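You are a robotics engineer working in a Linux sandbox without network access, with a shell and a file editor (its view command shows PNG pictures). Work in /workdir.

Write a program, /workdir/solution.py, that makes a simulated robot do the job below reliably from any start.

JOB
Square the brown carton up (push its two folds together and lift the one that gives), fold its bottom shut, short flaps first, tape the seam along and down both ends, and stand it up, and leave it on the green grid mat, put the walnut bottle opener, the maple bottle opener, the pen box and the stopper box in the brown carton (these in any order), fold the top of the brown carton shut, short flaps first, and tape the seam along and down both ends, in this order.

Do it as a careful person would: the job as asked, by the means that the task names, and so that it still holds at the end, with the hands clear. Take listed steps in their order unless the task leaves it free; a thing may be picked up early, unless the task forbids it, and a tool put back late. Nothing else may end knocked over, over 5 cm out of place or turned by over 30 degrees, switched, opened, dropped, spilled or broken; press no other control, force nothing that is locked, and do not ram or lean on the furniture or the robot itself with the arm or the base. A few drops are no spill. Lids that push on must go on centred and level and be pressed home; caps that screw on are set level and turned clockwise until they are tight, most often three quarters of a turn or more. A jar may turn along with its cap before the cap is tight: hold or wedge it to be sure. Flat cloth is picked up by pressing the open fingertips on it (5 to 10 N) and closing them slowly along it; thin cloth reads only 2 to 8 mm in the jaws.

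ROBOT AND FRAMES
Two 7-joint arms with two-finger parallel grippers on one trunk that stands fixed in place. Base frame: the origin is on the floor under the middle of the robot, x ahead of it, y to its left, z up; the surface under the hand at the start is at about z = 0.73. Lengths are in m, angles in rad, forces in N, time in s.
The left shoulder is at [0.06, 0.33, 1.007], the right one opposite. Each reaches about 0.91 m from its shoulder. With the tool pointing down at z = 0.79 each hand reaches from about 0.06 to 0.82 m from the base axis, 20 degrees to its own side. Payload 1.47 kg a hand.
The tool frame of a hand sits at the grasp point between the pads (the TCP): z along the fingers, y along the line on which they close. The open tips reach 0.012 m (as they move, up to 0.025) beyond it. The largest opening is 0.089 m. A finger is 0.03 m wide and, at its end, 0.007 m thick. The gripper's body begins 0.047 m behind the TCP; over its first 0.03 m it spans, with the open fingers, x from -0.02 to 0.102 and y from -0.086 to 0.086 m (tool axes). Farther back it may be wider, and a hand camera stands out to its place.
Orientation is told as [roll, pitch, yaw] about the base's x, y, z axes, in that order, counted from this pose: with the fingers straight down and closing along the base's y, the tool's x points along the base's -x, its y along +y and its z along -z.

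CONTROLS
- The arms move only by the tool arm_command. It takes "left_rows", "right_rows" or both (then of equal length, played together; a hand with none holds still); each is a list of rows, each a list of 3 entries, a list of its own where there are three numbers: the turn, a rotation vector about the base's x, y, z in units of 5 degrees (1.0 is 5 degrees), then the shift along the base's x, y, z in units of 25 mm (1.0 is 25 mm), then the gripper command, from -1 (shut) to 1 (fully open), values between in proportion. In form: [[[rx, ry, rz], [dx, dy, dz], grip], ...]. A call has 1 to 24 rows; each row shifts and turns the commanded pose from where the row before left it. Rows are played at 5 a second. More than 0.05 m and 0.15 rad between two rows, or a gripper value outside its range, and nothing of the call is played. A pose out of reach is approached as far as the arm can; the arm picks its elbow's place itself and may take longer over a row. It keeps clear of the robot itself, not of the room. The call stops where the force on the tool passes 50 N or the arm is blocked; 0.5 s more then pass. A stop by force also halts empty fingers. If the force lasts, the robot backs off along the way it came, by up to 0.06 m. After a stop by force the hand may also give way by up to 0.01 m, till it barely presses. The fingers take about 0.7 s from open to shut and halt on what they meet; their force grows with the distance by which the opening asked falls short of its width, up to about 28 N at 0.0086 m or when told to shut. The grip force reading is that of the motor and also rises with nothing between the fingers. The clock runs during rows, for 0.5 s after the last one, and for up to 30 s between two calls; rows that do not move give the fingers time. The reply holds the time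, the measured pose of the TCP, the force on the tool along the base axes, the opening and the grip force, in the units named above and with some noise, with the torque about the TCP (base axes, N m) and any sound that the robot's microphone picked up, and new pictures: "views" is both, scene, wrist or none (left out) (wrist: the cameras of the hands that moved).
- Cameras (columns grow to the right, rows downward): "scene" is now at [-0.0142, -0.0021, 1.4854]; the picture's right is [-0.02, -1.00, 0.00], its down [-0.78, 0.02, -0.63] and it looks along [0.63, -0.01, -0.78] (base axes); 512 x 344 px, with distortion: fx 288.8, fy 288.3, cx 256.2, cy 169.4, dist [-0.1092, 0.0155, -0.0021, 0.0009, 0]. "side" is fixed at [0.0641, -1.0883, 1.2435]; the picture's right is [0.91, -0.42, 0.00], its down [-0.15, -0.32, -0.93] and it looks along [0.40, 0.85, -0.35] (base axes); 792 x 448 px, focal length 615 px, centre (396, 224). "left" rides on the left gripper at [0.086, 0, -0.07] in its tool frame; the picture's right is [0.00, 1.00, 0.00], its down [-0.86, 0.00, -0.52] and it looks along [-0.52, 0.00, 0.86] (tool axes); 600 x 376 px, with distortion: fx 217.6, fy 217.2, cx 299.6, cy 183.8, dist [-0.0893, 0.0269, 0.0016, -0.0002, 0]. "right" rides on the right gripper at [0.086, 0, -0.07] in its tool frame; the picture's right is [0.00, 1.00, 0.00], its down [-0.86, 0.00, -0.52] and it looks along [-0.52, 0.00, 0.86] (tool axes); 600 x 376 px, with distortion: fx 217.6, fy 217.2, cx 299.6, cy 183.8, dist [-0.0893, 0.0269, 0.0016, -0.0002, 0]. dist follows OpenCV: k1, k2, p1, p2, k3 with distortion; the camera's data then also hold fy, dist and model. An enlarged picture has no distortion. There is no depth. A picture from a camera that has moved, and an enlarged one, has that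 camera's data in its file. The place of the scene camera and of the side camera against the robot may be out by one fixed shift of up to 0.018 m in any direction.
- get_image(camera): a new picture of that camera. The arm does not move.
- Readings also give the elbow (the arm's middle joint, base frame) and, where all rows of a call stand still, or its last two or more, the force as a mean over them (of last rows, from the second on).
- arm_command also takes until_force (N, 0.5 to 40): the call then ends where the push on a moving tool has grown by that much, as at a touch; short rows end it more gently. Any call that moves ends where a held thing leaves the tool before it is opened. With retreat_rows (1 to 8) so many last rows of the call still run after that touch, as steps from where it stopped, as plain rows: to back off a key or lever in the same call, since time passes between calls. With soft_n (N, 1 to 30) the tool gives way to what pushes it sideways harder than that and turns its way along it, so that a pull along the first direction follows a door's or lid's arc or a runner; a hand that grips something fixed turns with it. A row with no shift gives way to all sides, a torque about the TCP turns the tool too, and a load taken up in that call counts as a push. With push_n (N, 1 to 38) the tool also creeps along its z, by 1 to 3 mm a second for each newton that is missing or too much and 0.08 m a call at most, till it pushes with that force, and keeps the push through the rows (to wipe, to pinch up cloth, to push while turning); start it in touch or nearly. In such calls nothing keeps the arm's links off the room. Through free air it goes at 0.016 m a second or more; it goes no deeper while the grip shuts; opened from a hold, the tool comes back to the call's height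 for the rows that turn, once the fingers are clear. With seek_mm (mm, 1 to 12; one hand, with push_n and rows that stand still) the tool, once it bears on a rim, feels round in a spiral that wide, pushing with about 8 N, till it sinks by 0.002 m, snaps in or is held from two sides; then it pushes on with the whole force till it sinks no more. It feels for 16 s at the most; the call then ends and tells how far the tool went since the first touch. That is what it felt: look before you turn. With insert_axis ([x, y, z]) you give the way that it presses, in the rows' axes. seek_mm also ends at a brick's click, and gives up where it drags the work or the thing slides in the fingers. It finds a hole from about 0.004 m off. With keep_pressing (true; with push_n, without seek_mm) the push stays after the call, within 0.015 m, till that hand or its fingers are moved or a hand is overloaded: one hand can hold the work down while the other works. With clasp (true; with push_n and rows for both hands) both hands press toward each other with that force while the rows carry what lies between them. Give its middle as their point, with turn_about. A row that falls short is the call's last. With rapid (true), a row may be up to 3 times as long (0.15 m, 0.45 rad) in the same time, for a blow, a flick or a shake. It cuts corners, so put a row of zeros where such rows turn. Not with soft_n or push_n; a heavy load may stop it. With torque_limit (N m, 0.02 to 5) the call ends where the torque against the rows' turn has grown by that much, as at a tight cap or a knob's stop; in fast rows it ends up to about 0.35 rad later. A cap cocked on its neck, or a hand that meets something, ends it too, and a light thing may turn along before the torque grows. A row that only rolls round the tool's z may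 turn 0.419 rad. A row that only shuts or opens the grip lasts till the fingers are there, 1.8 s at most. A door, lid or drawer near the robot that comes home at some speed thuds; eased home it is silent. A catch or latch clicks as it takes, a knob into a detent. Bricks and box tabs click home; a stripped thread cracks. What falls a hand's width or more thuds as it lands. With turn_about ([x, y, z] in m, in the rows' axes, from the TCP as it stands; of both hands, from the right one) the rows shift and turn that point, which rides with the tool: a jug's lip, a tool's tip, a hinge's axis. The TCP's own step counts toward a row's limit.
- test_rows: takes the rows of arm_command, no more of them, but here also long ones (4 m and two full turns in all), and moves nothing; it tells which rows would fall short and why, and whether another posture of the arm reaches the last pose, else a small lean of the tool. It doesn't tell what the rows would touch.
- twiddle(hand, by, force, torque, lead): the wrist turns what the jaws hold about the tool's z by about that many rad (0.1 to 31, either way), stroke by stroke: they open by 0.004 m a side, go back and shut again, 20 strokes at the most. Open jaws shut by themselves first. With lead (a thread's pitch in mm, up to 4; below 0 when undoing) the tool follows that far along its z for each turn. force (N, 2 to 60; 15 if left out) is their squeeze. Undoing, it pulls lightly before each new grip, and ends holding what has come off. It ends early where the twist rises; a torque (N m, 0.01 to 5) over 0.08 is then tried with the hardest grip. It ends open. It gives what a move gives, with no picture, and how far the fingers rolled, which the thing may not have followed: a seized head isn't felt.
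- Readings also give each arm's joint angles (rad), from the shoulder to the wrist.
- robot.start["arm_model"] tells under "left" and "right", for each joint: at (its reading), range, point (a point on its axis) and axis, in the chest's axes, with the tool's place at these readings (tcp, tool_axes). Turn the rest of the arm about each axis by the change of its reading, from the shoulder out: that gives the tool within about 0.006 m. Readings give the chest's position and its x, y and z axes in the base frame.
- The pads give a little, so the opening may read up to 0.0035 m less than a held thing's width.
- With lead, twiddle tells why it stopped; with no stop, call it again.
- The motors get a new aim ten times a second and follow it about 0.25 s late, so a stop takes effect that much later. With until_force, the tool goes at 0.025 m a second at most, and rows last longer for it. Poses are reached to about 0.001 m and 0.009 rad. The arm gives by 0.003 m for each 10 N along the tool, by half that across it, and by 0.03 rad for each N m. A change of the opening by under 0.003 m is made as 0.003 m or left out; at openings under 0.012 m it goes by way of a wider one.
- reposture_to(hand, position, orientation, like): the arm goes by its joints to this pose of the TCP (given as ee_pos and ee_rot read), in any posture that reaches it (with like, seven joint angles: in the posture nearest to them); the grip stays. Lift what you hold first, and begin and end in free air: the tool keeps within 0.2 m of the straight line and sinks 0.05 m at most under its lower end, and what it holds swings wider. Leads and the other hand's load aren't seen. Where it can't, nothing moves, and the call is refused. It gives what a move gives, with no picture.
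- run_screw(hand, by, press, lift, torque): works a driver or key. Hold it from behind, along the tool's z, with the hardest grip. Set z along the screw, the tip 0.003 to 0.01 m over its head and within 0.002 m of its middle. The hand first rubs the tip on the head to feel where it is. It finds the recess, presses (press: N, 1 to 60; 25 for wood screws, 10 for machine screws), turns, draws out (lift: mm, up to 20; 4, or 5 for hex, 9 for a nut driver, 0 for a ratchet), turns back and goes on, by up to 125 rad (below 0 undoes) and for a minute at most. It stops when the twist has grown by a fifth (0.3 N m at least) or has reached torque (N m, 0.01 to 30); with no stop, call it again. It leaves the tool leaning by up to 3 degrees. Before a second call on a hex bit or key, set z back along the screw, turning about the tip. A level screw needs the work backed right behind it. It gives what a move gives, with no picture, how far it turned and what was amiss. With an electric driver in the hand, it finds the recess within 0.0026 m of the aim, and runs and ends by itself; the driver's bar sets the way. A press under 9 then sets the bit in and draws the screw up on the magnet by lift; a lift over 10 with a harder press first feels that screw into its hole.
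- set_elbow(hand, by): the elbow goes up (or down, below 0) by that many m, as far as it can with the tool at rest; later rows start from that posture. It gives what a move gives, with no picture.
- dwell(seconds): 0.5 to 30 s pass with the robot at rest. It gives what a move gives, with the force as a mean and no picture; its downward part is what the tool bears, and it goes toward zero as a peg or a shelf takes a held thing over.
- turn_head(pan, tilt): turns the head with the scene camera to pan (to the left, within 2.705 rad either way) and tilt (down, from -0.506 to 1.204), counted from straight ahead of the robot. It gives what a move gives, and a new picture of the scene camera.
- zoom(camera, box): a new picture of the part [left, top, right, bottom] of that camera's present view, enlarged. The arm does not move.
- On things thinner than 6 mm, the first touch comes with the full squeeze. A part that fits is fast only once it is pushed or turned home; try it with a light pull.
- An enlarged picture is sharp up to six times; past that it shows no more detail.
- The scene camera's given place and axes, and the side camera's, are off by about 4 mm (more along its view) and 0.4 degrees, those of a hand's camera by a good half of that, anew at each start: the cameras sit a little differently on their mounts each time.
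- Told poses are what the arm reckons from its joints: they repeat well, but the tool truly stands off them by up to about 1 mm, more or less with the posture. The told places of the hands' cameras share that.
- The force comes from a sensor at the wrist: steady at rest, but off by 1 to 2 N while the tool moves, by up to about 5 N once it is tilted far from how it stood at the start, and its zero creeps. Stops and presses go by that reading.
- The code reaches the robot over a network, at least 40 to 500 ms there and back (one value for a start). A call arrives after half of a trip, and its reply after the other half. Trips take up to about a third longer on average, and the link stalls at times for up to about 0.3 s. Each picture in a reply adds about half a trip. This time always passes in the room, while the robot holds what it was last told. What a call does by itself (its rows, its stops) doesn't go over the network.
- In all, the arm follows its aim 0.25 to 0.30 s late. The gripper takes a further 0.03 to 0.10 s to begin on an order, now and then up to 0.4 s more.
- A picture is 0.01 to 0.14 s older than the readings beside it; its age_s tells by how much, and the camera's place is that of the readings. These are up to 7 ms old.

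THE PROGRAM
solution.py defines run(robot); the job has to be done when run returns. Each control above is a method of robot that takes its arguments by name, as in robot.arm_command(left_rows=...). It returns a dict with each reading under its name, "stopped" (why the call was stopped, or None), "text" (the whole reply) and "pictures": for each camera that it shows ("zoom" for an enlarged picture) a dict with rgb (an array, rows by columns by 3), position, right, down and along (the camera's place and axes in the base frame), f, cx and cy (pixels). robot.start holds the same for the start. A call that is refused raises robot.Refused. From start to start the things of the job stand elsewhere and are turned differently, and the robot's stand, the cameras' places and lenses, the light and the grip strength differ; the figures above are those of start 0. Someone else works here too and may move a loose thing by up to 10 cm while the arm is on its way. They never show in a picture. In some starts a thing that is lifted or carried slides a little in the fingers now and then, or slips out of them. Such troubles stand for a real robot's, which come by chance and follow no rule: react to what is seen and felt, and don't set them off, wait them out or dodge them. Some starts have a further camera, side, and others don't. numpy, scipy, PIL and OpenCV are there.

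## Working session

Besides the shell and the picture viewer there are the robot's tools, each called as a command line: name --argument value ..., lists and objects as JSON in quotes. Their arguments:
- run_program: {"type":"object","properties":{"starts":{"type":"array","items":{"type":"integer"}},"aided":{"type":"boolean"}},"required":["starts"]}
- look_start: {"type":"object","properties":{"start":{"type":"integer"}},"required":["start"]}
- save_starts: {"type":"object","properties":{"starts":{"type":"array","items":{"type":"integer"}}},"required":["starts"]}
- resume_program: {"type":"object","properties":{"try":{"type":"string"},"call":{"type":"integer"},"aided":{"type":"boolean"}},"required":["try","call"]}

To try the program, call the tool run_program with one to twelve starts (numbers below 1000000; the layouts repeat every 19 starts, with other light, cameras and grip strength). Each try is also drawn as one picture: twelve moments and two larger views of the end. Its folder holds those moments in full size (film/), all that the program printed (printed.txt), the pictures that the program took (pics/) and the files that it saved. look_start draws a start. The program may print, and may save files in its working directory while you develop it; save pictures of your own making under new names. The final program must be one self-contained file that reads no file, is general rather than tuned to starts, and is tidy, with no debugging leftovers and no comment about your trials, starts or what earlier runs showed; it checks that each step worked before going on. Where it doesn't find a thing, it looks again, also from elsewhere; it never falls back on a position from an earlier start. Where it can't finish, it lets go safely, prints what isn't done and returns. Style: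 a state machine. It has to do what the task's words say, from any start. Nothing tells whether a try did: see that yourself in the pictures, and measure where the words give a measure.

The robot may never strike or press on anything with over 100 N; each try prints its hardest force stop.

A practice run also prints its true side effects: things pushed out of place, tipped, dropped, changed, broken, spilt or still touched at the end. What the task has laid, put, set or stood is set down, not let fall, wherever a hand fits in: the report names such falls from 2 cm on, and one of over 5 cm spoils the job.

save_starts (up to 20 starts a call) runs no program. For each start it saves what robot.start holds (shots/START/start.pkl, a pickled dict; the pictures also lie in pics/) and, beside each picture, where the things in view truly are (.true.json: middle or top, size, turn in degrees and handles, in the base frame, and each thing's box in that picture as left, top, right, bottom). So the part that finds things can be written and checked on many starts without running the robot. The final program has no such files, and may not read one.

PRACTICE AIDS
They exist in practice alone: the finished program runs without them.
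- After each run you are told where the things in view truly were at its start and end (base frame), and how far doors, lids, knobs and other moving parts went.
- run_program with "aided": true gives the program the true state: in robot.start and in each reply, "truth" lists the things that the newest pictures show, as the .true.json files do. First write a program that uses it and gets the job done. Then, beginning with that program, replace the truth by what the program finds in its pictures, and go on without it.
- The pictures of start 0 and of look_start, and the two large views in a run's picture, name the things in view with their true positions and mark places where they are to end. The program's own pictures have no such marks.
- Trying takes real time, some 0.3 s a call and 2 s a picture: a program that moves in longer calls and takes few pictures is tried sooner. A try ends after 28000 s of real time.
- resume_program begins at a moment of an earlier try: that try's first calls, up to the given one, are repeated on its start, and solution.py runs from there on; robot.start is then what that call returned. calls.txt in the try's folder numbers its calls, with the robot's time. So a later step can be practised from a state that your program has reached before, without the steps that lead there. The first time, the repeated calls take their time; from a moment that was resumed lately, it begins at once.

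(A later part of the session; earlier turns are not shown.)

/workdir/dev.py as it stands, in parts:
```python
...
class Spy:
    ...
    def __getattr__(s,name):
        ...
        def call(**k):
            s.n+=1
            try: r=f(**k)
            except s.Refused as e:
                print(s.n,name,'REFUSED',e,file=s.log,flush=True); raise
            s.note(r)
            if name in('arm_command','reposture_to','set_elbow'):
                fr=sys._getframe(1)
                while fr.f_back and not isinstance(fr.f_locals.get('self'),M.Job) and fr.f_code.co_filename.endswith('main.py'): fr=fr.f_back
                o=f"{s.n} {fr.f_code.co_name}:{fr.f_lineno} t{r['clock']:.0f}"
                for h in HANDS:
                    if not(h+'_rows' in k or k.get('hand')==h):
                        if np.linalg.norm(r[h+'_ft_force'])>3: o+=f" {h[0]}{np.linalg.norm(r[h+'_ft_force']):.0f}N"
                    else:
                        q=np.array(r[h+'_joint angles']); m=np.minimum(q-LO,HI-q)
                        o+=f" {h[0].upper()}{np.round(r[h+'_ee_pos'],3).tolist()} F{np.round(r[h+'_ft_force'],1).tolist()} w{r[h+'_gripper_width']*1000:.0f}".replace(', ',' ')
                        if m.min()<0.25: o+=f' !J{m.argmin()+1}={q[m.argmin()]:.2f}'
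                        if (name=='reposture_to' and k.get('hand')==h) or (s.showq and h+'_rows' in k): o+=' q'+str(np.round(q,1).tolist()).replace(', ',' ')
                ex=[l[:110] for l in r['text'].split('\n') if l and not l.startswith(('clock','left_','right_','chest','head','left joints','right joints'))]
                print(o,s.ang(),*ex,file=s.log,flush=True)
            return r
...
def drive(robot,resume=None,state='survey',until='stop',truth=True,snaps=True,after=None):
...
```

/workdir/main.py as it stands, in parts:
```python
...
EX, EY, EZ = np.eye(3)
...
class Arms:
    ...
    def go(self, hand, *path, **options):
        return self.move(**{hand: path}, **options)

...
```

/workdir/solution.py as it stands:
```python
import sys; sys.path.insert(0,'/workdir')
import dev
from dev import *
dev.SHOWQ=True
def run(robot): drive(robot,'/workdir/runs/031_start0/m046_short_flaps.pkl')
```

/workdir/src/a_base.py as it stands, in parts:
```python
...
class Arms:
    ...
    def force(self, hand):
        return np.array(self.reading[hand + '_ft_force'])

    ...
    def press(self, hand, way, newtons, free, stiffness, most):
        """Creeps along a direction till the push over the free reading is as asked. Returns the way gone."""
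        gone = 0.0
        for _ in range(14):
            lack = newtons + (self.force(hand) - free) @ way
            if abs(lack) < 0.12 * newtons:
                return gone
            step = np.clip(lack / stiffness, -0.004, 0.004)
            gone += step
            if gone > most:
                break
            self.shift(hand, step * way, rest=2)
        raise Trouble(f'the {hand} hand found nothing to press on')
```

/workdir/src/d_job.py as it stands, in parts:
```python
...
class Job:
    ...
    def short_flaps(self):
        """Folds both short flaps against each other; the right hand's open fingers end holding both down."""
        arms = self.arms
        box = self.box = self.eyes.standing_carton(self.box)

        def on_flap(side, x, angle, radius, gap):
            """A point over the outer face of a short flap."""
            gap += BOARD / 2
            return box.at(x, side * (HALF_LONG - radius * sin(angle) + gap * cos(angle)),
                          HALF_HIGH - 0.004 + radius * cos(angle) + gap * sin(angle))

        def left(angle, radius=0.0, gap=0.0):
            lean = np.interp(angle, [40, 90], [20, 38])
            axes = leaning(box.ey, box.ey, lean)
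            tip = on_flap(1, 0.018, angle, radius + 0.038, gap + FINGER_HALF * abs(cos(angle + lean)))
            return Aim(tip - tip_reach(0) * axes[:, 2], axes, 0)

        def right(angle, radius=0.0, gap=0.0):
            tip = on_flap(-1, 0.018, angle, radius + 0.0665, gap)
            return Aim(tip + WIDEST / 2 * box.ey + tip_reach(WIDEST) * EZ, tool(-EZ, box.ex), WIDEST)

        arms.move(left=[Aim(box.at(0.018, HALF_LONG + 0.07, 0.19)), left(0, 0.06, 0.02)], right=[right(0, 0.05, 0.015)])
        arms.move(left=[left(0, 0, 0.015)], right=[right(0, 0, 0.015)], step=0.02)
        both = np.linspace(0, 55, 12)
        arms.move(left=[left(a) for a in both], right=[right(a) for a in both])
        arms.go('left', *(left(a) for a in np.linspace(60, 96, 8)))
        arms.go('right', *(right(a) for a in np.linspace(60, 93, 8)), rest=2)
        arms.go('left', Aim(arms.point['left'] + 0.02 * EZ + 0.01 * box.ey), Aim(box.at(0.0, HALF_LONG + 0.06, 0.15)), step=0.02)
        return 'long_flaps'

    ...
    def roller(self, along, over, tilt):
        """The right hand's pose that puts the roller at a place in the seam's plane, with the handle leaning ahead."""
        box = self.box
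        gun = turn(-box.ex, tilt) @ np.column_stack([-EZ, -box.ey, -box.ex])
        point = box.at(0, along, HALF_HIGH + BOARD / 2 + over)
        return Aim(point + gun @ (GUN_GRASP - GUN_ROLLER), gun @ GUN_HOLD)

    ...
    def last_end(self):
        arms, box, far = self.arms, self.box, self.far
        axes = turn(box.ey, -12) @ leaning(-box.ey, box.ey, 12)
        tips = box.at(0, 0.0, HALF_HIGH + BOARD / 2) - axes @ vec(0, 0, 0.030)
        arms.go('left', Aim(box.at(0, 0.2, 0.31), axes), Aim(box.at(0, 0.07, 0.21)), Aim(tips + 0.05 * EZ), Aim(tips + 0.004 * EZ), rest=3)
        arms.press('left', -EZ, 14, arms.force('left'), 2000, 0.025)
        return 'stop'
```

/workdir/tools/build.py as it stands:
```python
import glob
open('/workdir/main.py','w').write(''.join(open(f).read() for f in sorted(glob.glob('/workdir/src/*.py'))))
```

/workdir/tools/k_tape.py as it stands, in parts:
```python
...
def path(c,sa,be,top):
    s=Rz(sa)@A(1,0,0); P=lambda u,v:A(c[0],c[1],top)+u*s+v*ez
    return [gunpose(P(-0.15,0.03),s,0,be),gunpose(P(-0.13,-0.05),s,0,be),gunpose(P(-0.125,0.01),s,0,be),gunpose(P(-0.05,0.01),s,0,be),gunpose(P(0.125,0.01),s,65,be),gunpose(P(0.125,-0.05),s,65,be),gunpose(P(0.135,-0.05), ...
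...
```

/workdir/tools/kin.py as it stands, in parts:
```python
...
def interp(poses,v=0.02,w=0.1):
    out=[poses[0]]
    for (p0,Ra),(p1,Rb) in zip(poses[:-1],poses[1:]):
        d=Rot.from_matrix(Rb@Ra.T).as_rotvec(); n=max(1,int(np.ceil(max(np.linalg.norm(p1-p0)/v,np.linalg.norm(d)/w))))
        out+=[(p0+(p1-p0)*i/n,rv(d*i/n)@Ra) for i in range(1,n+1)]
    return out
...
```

View /workdir/tmp/m.png

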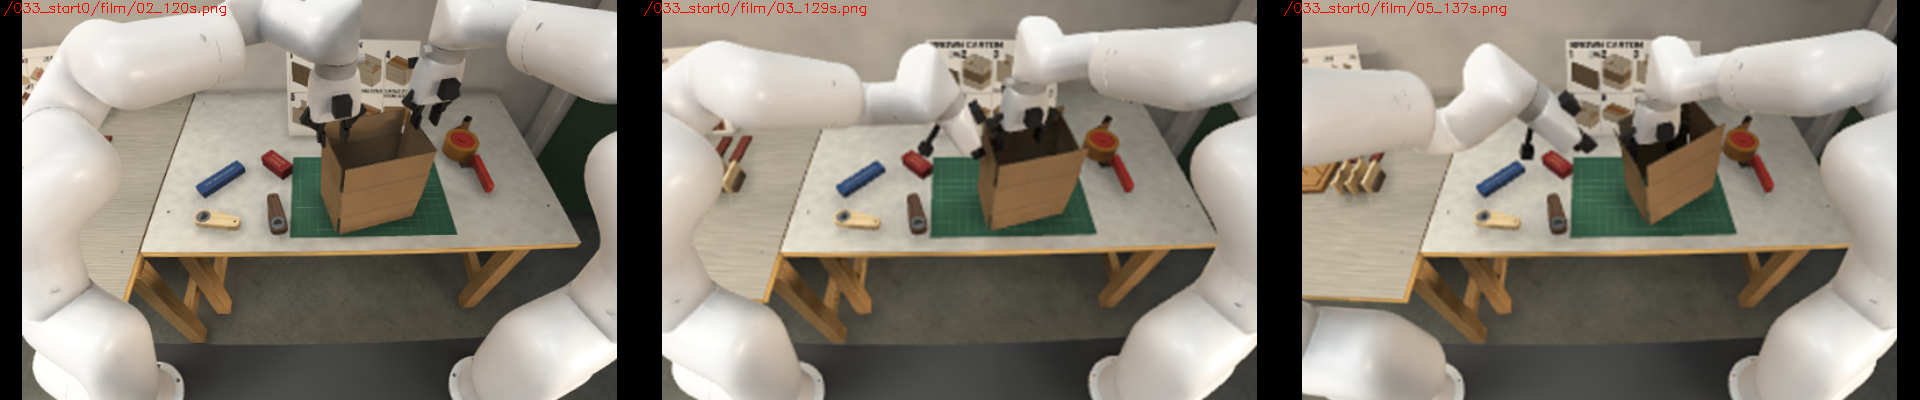

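```bash
cd /workdir && cat runs/027_start0/solution.py | tail -30; cut -c1-200 runs/027_start0/printed.txt | tail -42; cat tapelib.py | head -40
```

```text
import sys; sys.path.insert(0,'/workdir')
from tapelib import *
def run(robot):
    t=T(robot); b=t.b; s=t.s
    b.go(left=[(A(0.45,0.35,1.15),)])
    b.go(right=[t.gun(0.2,0.06,0),t.gun(-0.3,0.06,-10)]); 
    RL=rv(-t.ex*50*D)@frame(-ez,-s)
    b.repo('left',t.top+0.22*s+0.0*ez,RL,like=[0.351, 0.616, 0.29, 1.2, -0.19, 1.5, -1.196])
    p=b.pic('left','h0'); b.cams['left']=p
    b.zat('left',t.top+0.1*s-0.02*ez,0.06,'h1')
    b.zat('scene',t.top,0.1,'h2'); t.look('h3',-0.05,0,0.1)
    t.rep()
 [-298.6   60.9] L [ 0.   0.  -0.3] R [ 0.7  0.2 -4. ] [0.   0.18 0.02] bbf=90 btf=1  fbf=90 ftf=1 lbf=89 ltf=-1  rbf=89 rtf=0? ? c=[[0.448, -0.168, 0.854], -98.0, 90] []
import sys; sys.path.insert(0,'/workdir')
from lib import *
import pickle
ez=A(0,0,1)
hold=[(None,None,None,3)]
class T:
    def __init__(t,robot,c=A(0.5265,-0.161,0.854),yaw=-6.93):
        t.b=b=Bot(robot); b.cams=pickle.load(open('/workdir/shots/0/start.pkl','rb'))['pictures']
        t.ex,t.s,_=Rz(yaw).T; t.top=c+0.05*ez; be=15*D
        t.Rt=frame(A(np.sin(be),0,-np.cos(be)),A(1,0,0)); t.k=A(-0.055,-0.017,0.005)-A(0.141,-0.051,0)
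        t.known=set(b.truth)
    def gun(t,u,v,tilt=0):
        s=t.s; Gm=np.column_stack([-ez,-s,np.cross(ez,s)]); Gm=rv(np.cross(ez,s)*tilt*D)@Gm
        return t.top+u*s+v*ez+Gm@t.k,Gm@t.Rt
    def uv(t):
        p,R=t.b.pose('right'); Gm=R@t.Rt.T; d=p-Gm@t.k-t.top
        return np.round(A(d@t.s,d[2])*1000,1)
    def rep(t,tag=''):
        b=t.b; f=lambda h:np.round(A(b.F(h)@t.ex,b.F(h)@t.s,b.F(h)[2]),1)
        print(tag,t.uv(),'L',f('left'),'R',f('right'),np.round(b.last['right_ft_torque'],2),b.angles().replace('lw=92','').replace('rw=92','').replace('bw=87',''),[b.truth[n] for n in b.truth if n not in t.known and 'tape' in n and 'gun' not in n])
    def mv(t,*pts,**k):
        k.setdefault('v',0.004)
        t.b.go(right=[t.gun(*p) for p in pts]+hold,**k); t.rep(pts[-1])
    def look(t,n,u,v,r=0.08,cam='side'): t.b.zat(cam,t.top+u*t.s+v*ez,r,n)
```

```bash
cd /workdir && tail -22 runs/026_start0/solution.py; cut -c1-130 runs/026_start0/printed.txt | tail -30; ls runs/026_start0 runs/027_start0 | grep png
```

```text
    t=T(robot); b=t.b; b.pic('scene'); s=t.s
    b.cmd['right']=t.gun(0,0.011,10)
    RL=frame(-ez,-s)
    b.go(left=[(t.top+0.3*s+0.3*ez,RL,1)]); t.rep('park')
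    t.mv((0.04,0.011,35)); t.mv((0.09,0.0105,65)); print(b.last['right_joint angles'],b.last['right_elbow'])
    b.go(left=[(t.top-0.0*s+0.3*ez,RL,1),(t.top-0.0*s+0.03*ez,)],tag='over'); print(b.last['left_joint angles'],b.last['left_elbow'])
    for z in(0.014,0.011,0.008,0.005):
        b.go(left=[(t.top+z*ez,)]+hold,v=0.004); t.rep('L')
        if b.F('left')[2]>10: break
    t.look('h0',0.1,0.1,0.25)
    t.mv((0.108,0.0105,65))
    t.mv((0.118,0.009,65)); t.mv((0.123,0.003,65)); t.mv((0.123,-0.008,65))
    for u in(0.121,0.119,0.117):
        if b.F('right')@s>4.5: break
        t.mv((u,-0.008,65))
    t.mv((u,-0.03,65)); t.mv((u,-0.05,65))
    t.look('h1',0.13,0.0,0.1,'scene')
    for ti in(55,45,40,35,30,25):
        t.mv((u+max(0,0.0273*np.sin((90-ti-23.7)*D)-0.012),-0.05,ti),w=0.04)
        if ti in(40,25): t.look('h2_%d'%ti,0.13,0.0,0.1,'scene')
    t.mv((0.18,-0.05,30)); t.look('h3',0.15,0.0,0.1,'scene')
    t.mv((0.22,0.05,30));  t.look('h4',0.15,0.05,0.1)
   off left [0.0309 0.2563 0.2698]
[325.7] over | l [0.5574 0.0953 1.2038] F[0.2, 0.9, 0.3] w0.0889 | r [0.5554 0.0911 1.028 ] F[0.5, 0.0, -2.6] w0.0221 left hand ou
[0.351, 0.616, 0.29, 0.457, -0.19, 2.077, -1.196] [0.252, 0.2442, 1.2169]
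   off left [0.0307 0.2557 0.2695]
L [90.4 11.1] L [0.  0.6 0.1] R [ 0.9  0.1 -2.4] [-0.01  0.11  0.03] bbf=90  fbf=90 ftf=1 lbf=89 ltf=-1  rbf=89 rtf=0?  c=[[0.448,
   off left [0.0307 0.2558 0.2691]
L [90.1 11.4] L [-0.1  0.2  0.1] R [ 0.4 -0.1 -2.2] [-0.02  0.13  0.05] bbf=90  fbf=90 ftf=1 lbf=89 ltf=-1  rbf=89 rtf=0?  c=[[0.4
   off left [0.0307 0.2555 0.2697]
L [90.1 11.4] L [0.2 0.5 0.2] R [ 0.6  0.4 -2.3] [-0.03  0.12 -0.01] bbf=90  fbf=90 ftf=1 lbf=89 ltf=-1  rbf=89 rtf=0?  c=[[0.448,
   off left [0.0308 0.2556 0.2697]
L [90.  11.4] L [0.  0.5 0. ] R [ 0.4 -0.1 -2.3] [-0.03  0.12  0.03] bbf=90  fbf=90 ftf=1 lbf=89 ltf=-1  rbf=89 rtf=0?  c=[[0.448,
(0.108, 0.0105, 65) [107.9  11.2] L [-0.1  0.5  0. ] R [ 0.6 -0.  -1.8] [0.   0.16 0.07] bbf=90  fbf=90 ftf=1 lbf=89 ltf=-1  rbf=8
(0.118, 0.009, 65) [119.8   6.6] L [0.  0.5 0. ] R [ 0.6 -0.  -4.1] [0.3  0.11 0.03] bbf=90  fbf=90 ftf=1 lbf=89 ltf=-1  rbf=89 rt
(0.123, 0.003, 65) [125.1   0.4] L [0.  0.5 0.1] R [ 0.4 -0.2 -4.1] [0.3  0.11 0.06] bbf=90  fbf=90 ftf=1 lbf=89 ltf=-1  rbf=89 rt
(0.123, -0.008, 65) [123.7  -8.5] L [0.1 0.5 0.1] R [ 0.5  0.5 -3.9] [0.35 0.13 0.02] bbf=90  fbf=90 ftf=1 lbf=89 ltf=-1  rbf=89 r
(0.121, -0.008, 65) [121.5  -8.3] L [0.  0.6 0. ] R [ 0.7  0.3 -3.8] [0.32 0.15 0.  ] bbf=90  fbf=90 ftf=1 lbf=89 ltf=-1  rbf=89 r
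(0.119, -0.008, 65) [119.6  -9. ] L [0.1 0.4 0.1] R [ 0.5  0.4 -4.1] [0.32 0.12 0.  ] bbf=90  fbf=90 ftf=1 lbf=89 ltf=-1  rbf=89 r
(0.117, -0.008, 65) [117.8  -8.6] L [0.2 0.4 0.2] R [ 0.4  0.3 -4.4] [0.3  0.06 0.03] bbf=90  fbf=90 ftf=1 lbf=89 ltf=-1  rbf=89 r
(0.117, -0.03, 65) [117.9 -30.4] L [0.  0.5 0.1] R [ 0.7  0.1 -4. ] [0.3  0.13 0.01] bbf=90  fbf=90 ftf=1 lbf=89 ltf=-1  rbf=89 rt
(0.117, -0.05, 65) [118.2 -50.2] L [0.1 0.4 0.1] R [ 0.5  0.3 -3.9] [0.31 0.14 0.  ] bbf=90  fbf=90 ftf=1 lbf=89 ltf=-1  rbf=89 rt
(0.117, -0.05, 55) [116.5 -50. ] L [ 0.1  0.2 -0.1] R [ 0.4  0.3 -4.2] [ 0.28  0.11 -0.01] bbf=90  fbf=90 ftf=1 lbf=89 ltf=-1  rbf
(0.117, -0.05, 45) [116.6 -49.1] L [ 0.2  0.5 -0.1] R [ 0.5  0.1 -4.2] [0.26 0.1  0.02] bbf=90  fbf=90 ftf=1 lbf=89 ltf=-1  rbf=89
(np.float64(0.11709584350950011), -0.05, 40) [116.  -48.9] L [ 0.2  0.5 -0.2] R [ 0.7  0.1 -4.1] [0.25 0.12 0.01] bbf=90  fbf=90 f
(np.float64(0.11918287175431061), -0.05, 35) [118.7 -49.6] L [ 0.3  0.5 -0.2] R [ 0.6  0.1 -4. ] [0.24 0.14 0.01] bbf=90  fbf=90 f
(np.float64(0.1211619597812187), -0.05, 30) [120.4 -49.3] L [0.3 0.4 0.1] R [ 0.4  0.2 -4. ] [ 0.2   0.13 -0.01] bbf=90  fbf=90 ft
(np.float64(0.12301804553533358), -0.05, 25) [122.  -49.2] L [0.3 0.4 0. ] R [ 0.4  0.1 -3.8] [0.2  0.15 0.02] bbf=90  fbf=90 ftf=
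(0.18, -0.05, 30) [179.8 -50.1] L [0.2 0.4 0. ] R [ 0.5  0.3 -3.9] [ 0.21  0.14 -0.01] bbf=90  fbf=90 ftf=1 lbf=89 ltf=-1  rbf=89 
   off right [ 0.0066 -0.0021 -0.006 ]
   off right [ 0.0065 -0.0027 -0.0091]
(0.22, 0.05, 30) [218.3  40.9] L [-2.4  4.6 12.7] R [  3.1  -3.8 -16.4] [ 0.59 -0.33  0.27] bbf=90  fbf=90 ftf=1? lbf=89 ltf=-1  r
film.png
h0.png
h1.png
h2_25.png
h2_40.png
h3.png
h4.png
film.png
h0.png
h1.png
h2.png
h3.png
```

```bash
cd /workdir && python3 - <<'E'
import re
p='src/d_job.py'; s=open(p).read()
s=s.replace("tip = on_flap(1, 0.018, angle, radius + 0.038, gap","tip = on_flap(1, 0.018, angle, radius + 0.041, gap")
s=s.replace("tip = on_flap(-1, 0.018, angle, radius + 0.0665, gap)","tip = on_flap(-1, 0.018, angle, radius + np.interp(angle, [0, 55, 90], [0.047, 0.056, 0.067]), gap)")
s=s.replace("left(0, 0.06, 0.02)], right=[right(0, 0.05, 0.015)])","left(0, 0.06, 0.02)], right=[right(0, 0.065, 0.015)])")
i=s.index("        arms.press('left', -EZ, 14, arms.force('left'), 2000, 0.025)")
s=s[:i]+'''        arms.press('left', -EZ, 14, arms.force('left'), 2000, 0.025)
        return 'down_end'

    def down_end(self):
        arms, box, far = self.arms, self.box, self.far
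        arms.go('right', self.roller(far - 0.012, self.over - 0.002, 66), self.roller(far - 0.004, 0.004, 67),
                self.roller(far - 0.001, -0.003, 68), self.roller(far - 0.001, -0.01, 70), step=0.003, rest=3)
        wall = far - 0.001 - arms.press('right', -box.ey, 3.5, self.free, 900, 0.015)
        arms.go('right', self.roller(wall, -0.055, 70), step=0.005, rest=2)
        self.wall = wall
        return 'cut'
'''
open(p,'w').write(s)
E
python3 tools/build.py && cat > solution.py <<'E'
import sys; sys.path.insert(0,'/workdir')
import dev
from dev import *
dev.SHOWQ=True
def run(robot): drive(robot,'/workdir/runs/031_start0/m046_short_flaps.pkl',until='cut')
E
```

```text
(no output)
```

resume_program --try "031_start0" --call 46 --aided true

```text
start 0: the program ran to its end; ended at 252 s after 57 calls; force stops 0; side effects: carton back bottom is still touched; carton front bottom is still touched; tape gun is still touched; picture: runs/034_start0/film.png
truly, at the start (base frame, m): brown carton middle [0.532, -0.108, 0.732], turned -69.0 degrees; green grid mat top [0.588, -0.16, 0.73], turned -90.0 degrees; walnut bottle opener middle [0.511, 0.105, 0.741], turned 102.0 degrees; brown carton inside top [0.493, -0.123, 0.808], turned -69.0 degrees; maple bottle opener middle [0.489, 0.262, 0.741], turned -11.0 degrees; pen box middle [0.639, 0.276, 0.743], turned 44.0 degrees; stopper box middle [0.688, 0.111, 0.749], turned 45.0 degrees; brown carton back bottom flap middle [0.506, -0.279, 0.741], turned to 0.0 degrees (shut 90.0, open 0.0); brown carton right bottom flap middle [0.522, -0.31, 0.734], turned to -0.0 degrees (shut 90.0, open 0.0); brown carton back wall middle [0.586, -0.247, 0.741], turned to 178.0 degrees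 (shut 90.0, open 0.0); brown carton front bottom flap middle [0.452, -0.139, 0.732], turned to 0.0 degrees (shut 90.0, open 0.0); brown carton left bottom flap middle [0.443, -0.105, 0.738], turned to 0.0 degrees (shut 90.0, open 0.0); brown carton right wall middle [0.599, -0.28, 0.734], turned to 2.0 degrees (shut 90.0, open 0.0); brown carton left wall middle [0.52, -0.075, 0.738], turned to 2.0 degrees (shut 90.0, open 0.0); brown carton back top flap middle [0.667, -0.216, 0.741], turned to 0.0 degrees (shut 90.0, open 0.0); brown carton right top flap middle [0.676, -0.25, 0.734], turned to -0.0 degrees (shut 90.0, open 0.0)
truly, at the end (base frame, m): brown carton middle [0.475, -0.165, 0.854], turned -75.0 degrees; green grid mat top [0.588, -0.16, 0.73], turned -90.0 degrees; walnut bottle opener middle [0.511, 0.105, 0.741], turned 102.0 degrees; brown carton inside top [0.549, -0.145, 0.896], turned -75.0 degrees; maple bottle opener middle [0.489, 0.262, 0.741], turned -11.0 degrees; pen box middle [0.639, 0.276, 0.743], turned 44.0 degrees; stopper box middle [0.688, 0.111, 0.749], turned 45.0 degrees; brown carton left bottom flap middle [0.53, -0.074, 0.898], turned to 90.0 degrees (shut 90.0, open 0.0); red tape gun middle [0.579, -0.263, 1.064], turned -75.0 degrees; brown carton left wall middle [0.52, -0.037, 0.854], turned to 89.8 degrees (shut 90.0, open 0.0); brown carton front bottom flap middle [0.511, -0.155, 0.902], turned to 90.3 degrees (shut 90.0, open 0.0); brown carton back bottom flap middle [0.586, -0.135, 0.902], turned to 90.3 degrees (shut 90.0, open 0.0); brown carton back wall middle [0.623, -0.125, 0.854], turned to 90.2 degrees (shut 90.0, open 0.0); brown carton right bottom flap middle [0.568, -0.216, 0.898], turned to 90.0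 degrees (shut 90.0, open 0.0); brown carton left top flap middle [0.52, -0.036, 0.771], turned to -1.2 degrees (shut 90.0, open 0.0); brown carton front top flap middle [0.474, -0.165, 0.768], turned to -0.4 degrees (shut 90.0, open 0.0)
truly, parts that move: brown carton back bottom flap turns from 90 (shut) to 0 (open) degrees: 0 at the start, -2.7 to 90.3 on the way, 90.3 at the end; brown carton right bottom flap turns from 90 (shut) to 0 (open) degrees: -0 at the start, -0 to 91.4 on the way, 90 at the end; brown carton back wall turns from 90 (shut) to 0 (open) degrees: 178 at the start, 89.7 to 178 on the way, 90.2 at the end; brown carton front bottom flap turns from 90 (shut) to 0 (open) degrees: 0 at the start, -0.3 to 90.3 on the way, 90.3 at the end; brown carton left bottom flap turns from 90 (shut) to 0 (open) degrees: 0 at the start, 0 to 91.2 on the way, 90 at the end; brown carton right wall turns from 90 (shut) to 0 (open) degrees: 2 at the start, 2 to 90.3 on the way, 89.9 at the end; brown carton left wall turns from 90 (shut) to 0 (open) degrees: 2 at the start, 2 to 90.3 on the way, 89.8 at the end; brown carton back top flap turns from 90 (shut) to 0 (open) degrees: 0 at the start, 0 to 2.1 on the way, 2.1 at the end
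46:short_flaps 54:long_flaps 63:shut 70:take_gun 76:first_end TROUBLE the right hand found nothing to press on
real 129
```

```bash
cd /workdir && W=200 tools/lg | sed -n '4,7p;9,16p'; W=200 tools/lg take_gun
```

```text
50 short_flaps:435 t129 L[0.544 -0.055 0.95] F[-0.4 3.8 2.4] w0 q[0.3 0.3 0.3 1.8 0.3 0.7 2.2] R[0.574 -0.168 0.945] F[1.2 -4.1 1.9] w89 q[0.4 0.2 -0.1 1.8 0.0 1.1 0.0] bb-2 lb53 lw90 rb49 c[0.476, -0
51 short_flaps:436 t131 L[0.547 -0.062 0.931] F[-0.9 3.5 4.8] w0 q[0.2 0.3 0.5 2.0 0.7 0.4 1.9] r4N bb-2 lb85 lw90 rb50 c[0.476, -0.166, 0.854] y-75.0 t90
52 short_flaps:437 t134 l3N R[0.569 -0.145 0.911] F[0.8 -3.2 4.3] w89 q[0.4 0.3 -0.1 1.8 0.0 1.0 0.1] bb-2 lb90 lw90 rb90 c[0.476, -0.166, 0.854] y-75.0 t90
53 short_flaps:438 t137 L[0.504 0.016 1.004] F[0.1 -0.1 -0.2] w0 q[0.0 -0.0 0.5 2.2 0.8 0.7 1.8] r5N bb-2 lb90 lw90 rb90 c[0.475, -0.165, 0.854] y-75.0 t90
55 long_flaps:455 t141 L[0.448 -0.068 0.966] F[1.0 0.1 -0.5] w4 q[0.2 -0.0 0.5 2.3 1.7 0.5 1.1] r4N bb-2 lb90 lw89 rb91 c[0.474, -0.165, 0.854] y-75.0 t90
56 long_flaps:456 t145 L[0.505 -0.052 0.927] F[0.5 -0.1 0.1] w4 q[0.0 0.6 0.4 1.9 1.3 1.3 2.0] r4N bb-2 fb67 lb91 lw89 rb91 c[0.474, -0.165, 0.854] y-75.0 t90
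57 long_flaps:454 t150 R[0.673 -0.312 1.02] F[-0.3 1.4 -0.3] w40 q[-0.3 1.0 -0.0 0.6 0.9 2.0 1.2] bb-2 fb67 lb88 lw89 rb88 c[0.473, -0.165, 0.855] y-75.0 t90
58 long_flaps:455 t153 R[0.651 -0.231 0.965] F[-0.2 1.9 -0.6] w4 q[-0.1 0.7 -0.1 1.2 0.9 1.7 1.0] fb67 lb88 lw89 rb88 c[0.473, -0.165, 0.855] y-75.0 t90
59 long_flaps:456 t157 R[0.594 -0.246 0.926] F[-0.1 1.2 2.6] w4 q[-0.3 0.4 0.0 2.0 1.4 1.4 -0.6] bb67 fb67 lb88 lw89 rb88 c[0.473, -0.165, 0.854] y-75.0 t90
60 long_flaps:457 t159 L[0.489 -0.056 0.95] F[0.9 -1.6 0.0] w4 q[0.1 0.3 0.4 2.0 1.3 1.0 1.7] R[0.61 -0.241 0.948] F[-1.1 1.7 1.1] w4 q[-0.2 0.4 -0.0 1.9 1.2 1.4 0.1] bb42 fb42 lb86 lw89 rb86 c[0.474,
61 long_flaps:458 t161 L[0.499 0.016 0.982] F[0.1 0.0 -0.1] w30 q[-0.1 0.2 0.3 2.1 1.3 1.2 1.8] R[0.599 -0.314 0.982] F[0.0 1.3 -0.1] w30 q[-0.3 0.4 -0.1 1.8 1.1 1.5 0.1] bb32 fb35 lb85 lw89 rb85 c[0.
62 long_flaps:459 t166 L[0.486 0.083 1.055] F[-0.2 0.0 -0.2] w30 q[0.0 -0.1 0.4 2.0 0.4 1.1 0.5] R[0.612 -0.381 1.054] F[0.1 1.1 -0.1] w30 q[-0.2 0.4 -0.1 1.2 0.3 1.7 -0.5] 
== take_gun
71 take_gun:493 t184 l16N R[0.616 -0.506 1.05] F[0.0 0.7 -0.2] w30 q[-0.4 0.7 -0.1 0.9 0.3 1.8 -0.7] 
72 take_gun:494 t189 l16N R[0.667 -0.505 0.924] F[0.3 0.3 0.0] w30 q[0.1 0.7 -0.5 1.3 0.3 1.2 2.6] 
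74 take_gun:496 t194 l16N R[0.667 -0.507 0.764] F[0.6 -0.4 -0.2] w22 q[0.0 0.8 -0.4 1.5 0.4 0.9 2.6] 
75 take_gun:497 t196 l16N R[0.666 -0.507 0.864] F[0.3 0.5 -4.5] w22 q[0.1 0.7 -0.5 1.4 0.3 1.1 2.6] 
== first_end
77 first_end:504 t199 l15N R[0.549 -0.58 1.08] F[0.0 0.2 -3.8] w22 q[0.0 0.3 -0.6 1.4 0.2 1.5 2.5] 
78 first_end:505 t205 l15N R[0.657 -0.578 1.132] F[0.5 0.3 -4.3] w22 q[-1.8 1.1 1.8 2.0 1.1 0.0 -1.5] 
79 first_end:506 t207 l15N R[0.621 -0.444 1.003] F[0.8 0.4 -3.9] w22 !J2=1.88 q[-1.7 1.9 1.8 2.5 0.6 -0.6 -1.6] 
80 first_end:507 t209 l16N R[0.616 -0.422 0.984] F[0.8 0.3 -3.8] w22 !J2=1.90 q[-1.7 1.9 1.7 2.5 0.4 -0.7 -1.5] 
81 first_end:509 t211 l16N R[0.614 -0.419 0.984] F[0.8 0.1 -3.8] w22 !J2=1.89 q[-1.7 1.9 1.7 2.5 0.4 -0.7 -1.4] 
82 first_end:509 t212 l16N R[0.614 -0.415 0.984] F[0.6 0.1 -3.7] w22 !J2=1.88 q[-1.7 1.9 1.7 2.6 0.3 -0.7 -1.4] 
83 first_end:509 t214 l16N R[0.613 -0.414 0.985] F[1.5 -3.3 -3.5] w22 !J2=1.86 q[-1.7 1.9 1.7 2.6 0.3 -0.7 -1.4] 
84 first_end:509 t215 l16N R[0.613 -0.413 0.984] F[1.8 -3.6 -3.5] w22 !J2=1.84 q[-1.7 1.8 1.7 2.6 0.3 -0.7 -1.3] 
85 first_end:509 t217 l16N R[0.612 -0.412 0.984] F[2.2 -3.7 -4.0] w22 !J2=1.83 q[-1.7 1.8 1.6 2.6 0.3 -0.7 -1.3] 
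86 first_end:511 t222 l15N R[0.599 -0.357 1.087] F[0.5 0.3 -3.8] w22 q[-1.5 1.5 1.9 2.6 0.4 -0.8 -1.3]  heard: rip, rip
87 first_end:511 t228 l16N R[0.571 -0.252 1.116] F[0.8 0.2 -4.2] w22 q[-1.3 1.1 1.9 2.7 0.4 -1.1 -1.4] bb90 fb90 lb90 lw89 rb90 c[0.475, -0.165, 0.854] y-75.0 t90
88 first_end:511 t230 l16N R[0.568 -0.238 1.119] F[0.4 0.3 -3.8] w22 q[-1.3 1.1 1.9 2.7 0.4 -1.2 -1.4] 
89 first_end:514 t232 l16N R[0.567 -0.239 1.117] F[0.8 0.1 -3.8] w22 q[-1.3 1.1 1.9 2.7 0.4 -1.2 -1.4] 
90 first_end:514 t233 l15N R[0.568 -0.239 1.116] F[0.3 0.2 -1.8] w22 q[-1.3 1.1 1.9 2.7 0.4 -1.2 -1.4] 
91 first_end:514 t234 l15N R[0.568 -0.238 1.115] F[0.7 0.3 2.4] w22 q[-1.3 1.1 1.9 2.7 0.4 -1.2 -1.4]  heard: rip
92 first_end:514 t236 l15N R[0.568 -0.238 1.115] F[0.8 0.1 2.7] w22 q[-1.3 1.1 1.9 2.7 0.4 -1.2 -1.4] 
93 first_end:514 t238 l15N R[0.568 -0.238 1.115] F[0.4 0.1 3.0] w22 q[-1.3 1.1 1.9 2.7 0.4 -1.2 -1.4] 
94 first_end:514 t239 l15N R[0.568 -0.238 1.115] F[0.6 0.2 2.8] w22 q[-1.3 1.1 1.9 2.7 0.4 -1.2 -1.4] 
95 first_end:514 t240 l16N R[0.567 -0.238 1.115] F[1.4 0.1 0.1] w22 q[-1.3 1.1 1.9 2.7 0.4 -1.2 -1.4] 
96 first_end:514 t242 l15N R[0.567 -0.238 1.115] F[0.9 0.2 -0.4] w22 q[-1.3 1.1 1.9 2.7 0.4 -1.2 -1.4] 
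97 first_end:514 t243 l15N R[0.568 -0.238 1.115] F[0.6 0.0 2.6] w22 q[-1.3 1.1 1.9 2.7 0.4 -1.2 -1.4] 
98 first_end:514 t245 l15N R[0.568 -0.238 1.115] F[0.5 0.0 2.8] w22 q[-1.3 1.1 1.9 2.7 0.4 -1.2 -1.4] 
99 first_end:514 t246 l15N R[0.568 -0.238 1.115] F[0.5 0.0 2.6] w22 q[-1.3 1.1 1.9 2.7 0.4 -1.2 -1.4] 
100 first_end:514 t248 l15N R[0.568 -0.238 1.115] F[0.8 -0.2 0.1] w22 q[-1.3 1.1 1.9 2.7 0.4 -1.2 -1.4] 
101 first_end:514 t249 l16N R[0.568 -0.238 1.115] F[0.6 0.3 -0.8] w22 q[-1.3 1.1 1.9 2.7 0.4 -1.2 -1.4] 
102 first_end:514 t251 l15N R[0.567 -0.238 1.115] F[0.9 0.0 2.7] w22 q[-1.3 1.1 1.9 2.7 0.4 -1.2 -1.4] 
TROUBLE the right hand found nothing to press on
```

View /workdir/runs/034_start0/s999.png

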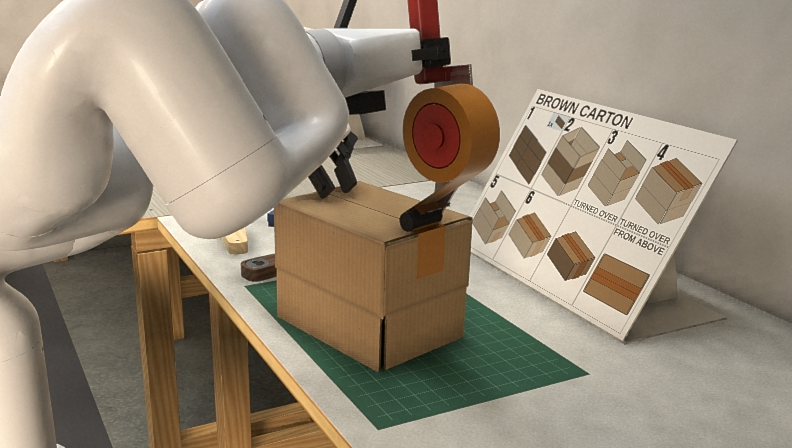

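```bash
cd /workdir && python3 - <<'E'
p='src/a_base.py'; s=open(p).read()
s=s.replace("            if abs(lack) < 0.12 * newtons:\n","            if -0.4 * newtons < lack < 0.2 * newtons:\n")
open(p,'w').write(s)
p='dev.py'; s=open(p).read()
s=s.replace("""o+=' q'+str(np.round(q,1).tolist()).replace(', ',' ')""","""o+=(' q'+str(np.round(q,1).tolist())+' e'+str(np.round(r[h+'_elbow'],2).tolist())).replace(', ',' ')""")
open(p,'w').write(s)
E
python3 tools/build.py && cat > solution.py <<'E'
import sys; sys.path.insert(0,'/workdir')
import dev
from dev import *
dev.SHOWQ=True
def run(robot): drive(robot,'/workdir/runs/034_start0/m076_first_end.pkl',until='cut')
E
```

```text
(no output)
```

resume_program --try "034_start0" --call 76 --aided true

```text
start 0: the program ran to its end; ended at 281 s after 34 calls; force stops 0; side effects: carton back bottom is still touched; carton front bottom is still touched; tape gun is still touched; picture: runs/035_start0/film.png
truly, at the start (base frame, m): brown carton middle [0.532, -0.108, 0.732], turned -69.0 degrees; green grid mat top [0.588, -0.16, 0.73], turned -90.0 degrees; walnut bottle opener middle [0.511, 0.105, 0.741], turned 102.0 degrees; brown carton inside top [0.493, -0.123, 0.808], turned -69.0 degrees; maple bottle opener middle [0.489, 0.262, 0.741], turned -11.0 degrees; pen box middle [0.639, 0.276, 0.743], turned 44.0 degrees; stopper box middle [0.688, 0.111, 0.749], turned 45.0 degrees; brown carton back bottom flap middle [0.506, -0.279, 0.741], turned to 0.0 degrees (shut 90.0, open 0.0); brown carton right bottom flap middle [0.522, -0.31, 0.734], turned to -0.0 degrees (shut 90.0, open 0.0); brown carton back wall middle [0.586, -0.247, 0.741], turned to 178.0 degrees (shut 90.0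, open 0.0); brown carton front bottom flap middle [0.452, -0.139, 0.732], turned to 0.0 degrees (shut 90.0, open 0.0); brown carton left bottom flap middle [0.443, -0.105, 0.738], turned to 0.0 degrees (shut 90.0, open 0.0); brown carton right wall middle [0.599, -0.28, 0.734], turned to 2.0 degrees (shut 90.0, open 0.0); brown carton left wall middle [0.52, -0.075, 0.738], turned to 2.0 degrees (shut 90.0, open 0.0); brown carton back top flap middle [0.667, -0.216, 0.741], turned to 0.0 degrees (shut 90.0, open 0.0); brown carton right top flap middle [0.676, -0.25, 0.734], turned to -0.0 degrees (shut 90.0, open 0.0)
truly, at the end (base frame, m): brown carton middle [0.483, -0.163, 0.854], turned -75.0 degrees; green grid mat top [0.588, -0.16, 0.73], turned -90.0 degrees; walnut bottle opener middle [0.511, 0.105, 0.741], turned 102.0 degrees; brown carton inside top [0.557, -0.143, 0.896], turned -75.0 degrees; maple bottle opener middle [0.489, 0.262, 0.741], turned -11.0 degrees; pen box middle [0.639, 0.276, 0.743], turned 44.0 degrees; stopper box middle [0.688, 0.111, 0.749], turned 45.0 degrees; brown carton front bottom flap middle [0.52, -0.153, 0.902], turned to 90.2 degrees (shut 90.0, open 0.0); brown carton back bottom flap middle [0.595, -0.133, 0.901], turned to 90.3 degrees (shut 90.0, open 0.0); brown carton left bottom flap middle [0.538, -0.072, 0.898], turned to 89.9 degrees (shut 90.0, open 0.0); red tape gun middle [0.486, 0.085, 0.943], turned -75.0 degrees; brown carton right bottom flap middle [0.577, -0.214, 0.898], turned to 89.9 degrees (shut 90.0, open 0.0); brown carton back wall middle [0.632, -0.123, 0.853], turned to 90.2 degrees (shut 90.0, open 0.0); brown carton left wall middle [0.529, -0.035, 0.854], turned to 89.8 degrees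 (shut 90.0, open 0.0); brown carton right wall middle [0.587, -0.251, 0.854], turned to 89.8 degrees (shut 90.0, open 0.0); brown carton front top flap middle [0.48, -0.164, 0.768], turned to -4.4 degrees (shut 90.0, open 0.0)
truly, parts that move: brown carton back bottom flap turns from 90 (shut) to 0 (open) degrees: 0 at the start, -2.7 to 90.3 on the way, 90.3 at the end; brown carton right bottom flap turns from 90 (shut) to 0 (open) degrees: -0 at the start, -0 to 91.4 on the way, 89.9 at the end; brown carton back wall turns from 90 (shut) to 0 (open) degrees: 178 at the start, 89.7 to 178 on the way, 90.2 at the end; brown carton front bottom flap turns from 90 (shut) to 0 (open) degrees: 0 at the start, -0.3 to 90.3 on the way, 90.2 at the end; brown carton left bottom flap turns from 90 (shut) to 0 (open) degrees: 0 at the start, 0 to 91.2 on the way, 89.9 at the end; brown carton right wall turns from 90 (shut) to 0 (open) degrees: 2 at the start, 2 to 90.3 on the way, 89.8 at the end; brown carton left wall turns from 90 (shut) to 0 (open) degrees: 2 at the start, 2 to 90.3 on the way, 89.8 at the end; brown carton back top flap turns from 90 (shut) to 0 (open) degrees: 0 at the start, 0 to 2.1 on the way, 2 at the end
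76:first_end 92:seam 97:last_end 106:down_end real 96
```

```bash
cd /workdir && W=230 tools/lg
```

```text
== first_end
77 first_end:504 t199 l15N R[0.55 -0.58 1.08] F[0.2 -0.1 -4.1] w22 q[0.0 0.3 -0.6 1.4 0.2 1.5 2.5] e[0.19 -0.36 1.27] bb90 fb90 lb90 lw89 rb90 c[0.474, -0.165, 0.854] y-75.0 t90
78 first_end:505 t204 l16N R[0.657 -0.579 1.132] F[0.7 0.2 -3.9] w22 q[-1.8 1.1 1.8 2.0 1.1 0.0 -1.5] e[0.05 -0.59 1.14] 
79 first_end:506 t207 l15N R[0.621 -0.444 1.002] F[0.4 0.6 -3.8] w22 !J2=1.88 q[-1.7 1.9 1.8 2.5 0.5 -0.6 -1.6] e[0.08 -0.62 0.93] 
80 first_end:507 t209 l16N R[0.616 -0.422 0.984] F[0.5 0.2 -3.6] w22 !J2=1.90 q[-1.7 1.9 1.7 2.5 0.4 -0.7 -1.5] e[0.09 -0.61 0.92] 
81 first_end:509 t210 l16N R[0.614 -0.418 0.984] F[0.4 0.4 -3.6] w22 !J2=1.89 q[-1.7 1.9 1.7 2.5 0.4 -0.7 -1.4] e[0.09 -0.61 0.92] 
82 first_end:509 t212 l16N R[0.614 -0.414 0.984] F[0.6 0.1 -3.8] w22 !J2=1.88 q[-1.7 1.9 1.7 2.6 0.3 -0.7 -1.4] e[0.09 -0.61 0.92] 
83 first_end:509 t213 l16N R[0.613 -0.413 0.985] F[1.6 -2.9 -3.6] w22 !J2=1.86 q[-1.7 1.9 1.7 2.6 0.3 -0.7 -1.4] e[0.09 -0.62 0.93] 
84 first_end:509 t215 l16N R[0.612 -0.412 0.984] F[1.6 -4.2 -3.5] w22 !J2=1.84 q[-1.7 1.8 1.6 2.6 0.2 -0.7 -1.3] e[0.09 -0.62 0.93] 
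85 first_end:511 t220 l16N R[0.598 -0.356 1.088] F[0.7 0.0 -3.7] w22 q[-1.5 1.4 1.8 2.6 0.3 -0.8 -1.3] e[0.12 -0.62 1.06]  heard: rip, rip
86 first_end:511 t226 l16N R[0.572 -0.252 1.117] F[0.7 0.2 -3.8] w22 q[-1.3 1.1 1.9 2.7 0.3 -1.1 -1.4] e[0.18 -0.56 1.16] 
87 first_end:511 t228 l15N R[0.568 -0.238 1.118] F[0.5 0.0 -4.1] w22 q[-1.3 1.1 1.9 2.7 0.4 -1.2 -1.4] e[0.18 -0.55 1.16] 
88 first_end:514 t230 l16N R[0.568 -0.238 1.117] F[0.4 0.3 -3.7] w22 q[-1.3 1.1 1.9 2.7 0.3 -1.2 -1.4] e[0.18 -0.55 1.16] 
89 first_end:514 t231 l15N R[0.568 -0.238 1.116] F[0.7 0.6 -2.1] w22 q[-1.3 1.1 1.9 2.7 0.3 -1.2 -1.4] e[0.18 -0.55 1.16] 
90 first_end:514 t233 l15N R[0.567 -0.238 1.115] F[0.5 0.2 2.4] w22 q[-1.3 1.1 1.9 2.7 0.3 -1.2 -1.4] e[0.18 -0.55 1.16]  heard: rip
91 first_end:516 t236 l15N R[0.553 -0.184 1.115] F[0.6 -0.5 3.4] w22 q[-1.0 1.0 1.8 2.6 0.4 -1.3 -1.3] e[0.22 -0.51 1.18]  heard: rip, rip
== seam
93 seam:521 t239 L[0.526 -0.069 0.944] F[0.3 0.3 0.0] w38 q[0.3 0.2 0.3 2.0 0.8 0.5 -1.4] e[0.17 0.28 1.28] r4N 
94 seam:522 t242 L[0.548 0.33 1.201] F[0.1 0.2 0.2] w44 q[-0.1 0.1 -0.0 1.2 0.2 1.8 -1.4] e[0.15 0.34 1.29] r4N 
95 seam:526 t248 R[0.509 -0.016 1.087] F[0.3 -0.1 3.2] w22 !J6=-1.50 q[-0.2 0.6 1.2 2.4 0.6 -1.5 -1.5] e[0.24 -0.31 1.24]  heard: rip, rip, rip, rip
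96 seam:526 t253 R[0.475 0.112 1.027] F[0.7 -0.3 -0.1] w22 !J6=-1.53 q[0.6 0.7 0.7 2.0 0.8 -1.5 -1.8] e[0.22 -0.17 1.2]  heard: rip, rip, rip, rip
== last_end
98 last_end:534 t259 L[0.539 -0.14 0.938] F[-0.3 0.6 0.3] w44 q[0.5 0.5 0.4 1.5 -0.4 0.9 -0.3] e[0.22 0.22 1.23] bb90 fb90 lb89 lw89 rb89 c[0.474, -0.165, 0.854] y-75.0 t90
99 last_end:535 t261 L[0.539 -0.141 0.934] F[-0.1 1.0 1.4] w44 q[0.5 0.5 0.4 1.5 -0.4 0.9 -0.3] e[0.22 0.22 1.23] 
100 last_end:535 t262 L[0.538 -0.141 0.933] F[-2.0 2.4 5.9] w45 q[0.5 0.5 0.4 1.5 -0.4 0.9 -0.3] e[0.22 0.22 1.23] 
101 last_end:535 t264 L[0.537 -0.142 0.93] F[-3.2 1.8 6.4] w46 q[0.5 0.6 0.4 1.5 -0.4 0.8 -0.3] e[0.22 0.22 1.23] bb90 fb90 lb89 lw89 rb89 c[0.477, -0.164, 0.854] y-75.0 t90
102 last_end:535 t265 L[0.536 -0.143 0.926] F[-3.2 -0.1 6.1] w46 q[0.5 0.6 0.4 1.5 -0.4 0.8 -0.3] e[0.22 0.22 1.23] bb90 fb90 ft-3 lb89 lw89 rb89 c[0.48, -0.163, 0.854] y-75.0 t90
103 last_end:535 t267 L[0.536 -0.143 0.924] F[-3.6 0.4 8.6] w47 q[0.5 0.6 0.4 1.5 -0.4 0.8 -0.3] e[0.22 0.22 1.23] bb90 fb90 ft-3 lb89 lw89 rb89 c[0.481, -0.163, 0.854] y-75.0 t90
104 last_end:535 t268 L[0.537 -0.143 0.924] F[-4.2 1.2 10.6] w47 q[0.5 0.6 0.4 1.5 -0.4 0.8 -0.3] e[0.22 0.22 1.23] bb90 fb90 ft-4 lb89 lw89 rb89 c[0.482, -0.163, 0.854] y-75.0 t90
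105 last_end:535 t270 L[0.538 -0.143 0.923] F[-4.2 1.4 12.6] w47 q[0.5 0.6 0.4 1.5 -0.4 0.8 -0.3] e[0.22 0.22 1.23] 
== down_end
107 down_end:540 t276 l13N R[0.467 0.142 0.992] F[0.7 0.8 -4.2] w22 !J6=-1.51 q[0.8 0.8 0.5 1.9 0.8 -1.5 -1.8] e[0.21 -0.13 1.17] bb90 fb90 ft-4 lb89 lw89 rb89 c[0.483, -0.163, 0.854] y-75.0 t90 heard: rip
108 down_end:542 t277 l13N R[0.466 0.14 0.991] F[-0.8 4.5 -4.0] w22 !J6=-1.51 q[0.8 0.8 0.5 1.9 0.8 -1.5 -1.8] e[0.21 -0.13 1.17] 
109 down_end:543 t280 l12N R[0.467 0.14 0.947] F[-0.9 4.3 -3.5] w22 !J6=-1.51 q[0.9 0.9 0.4 1.8 0.8 -1.5 -1.7] e[0.2 -0.11 1.15]  heard: rip
```

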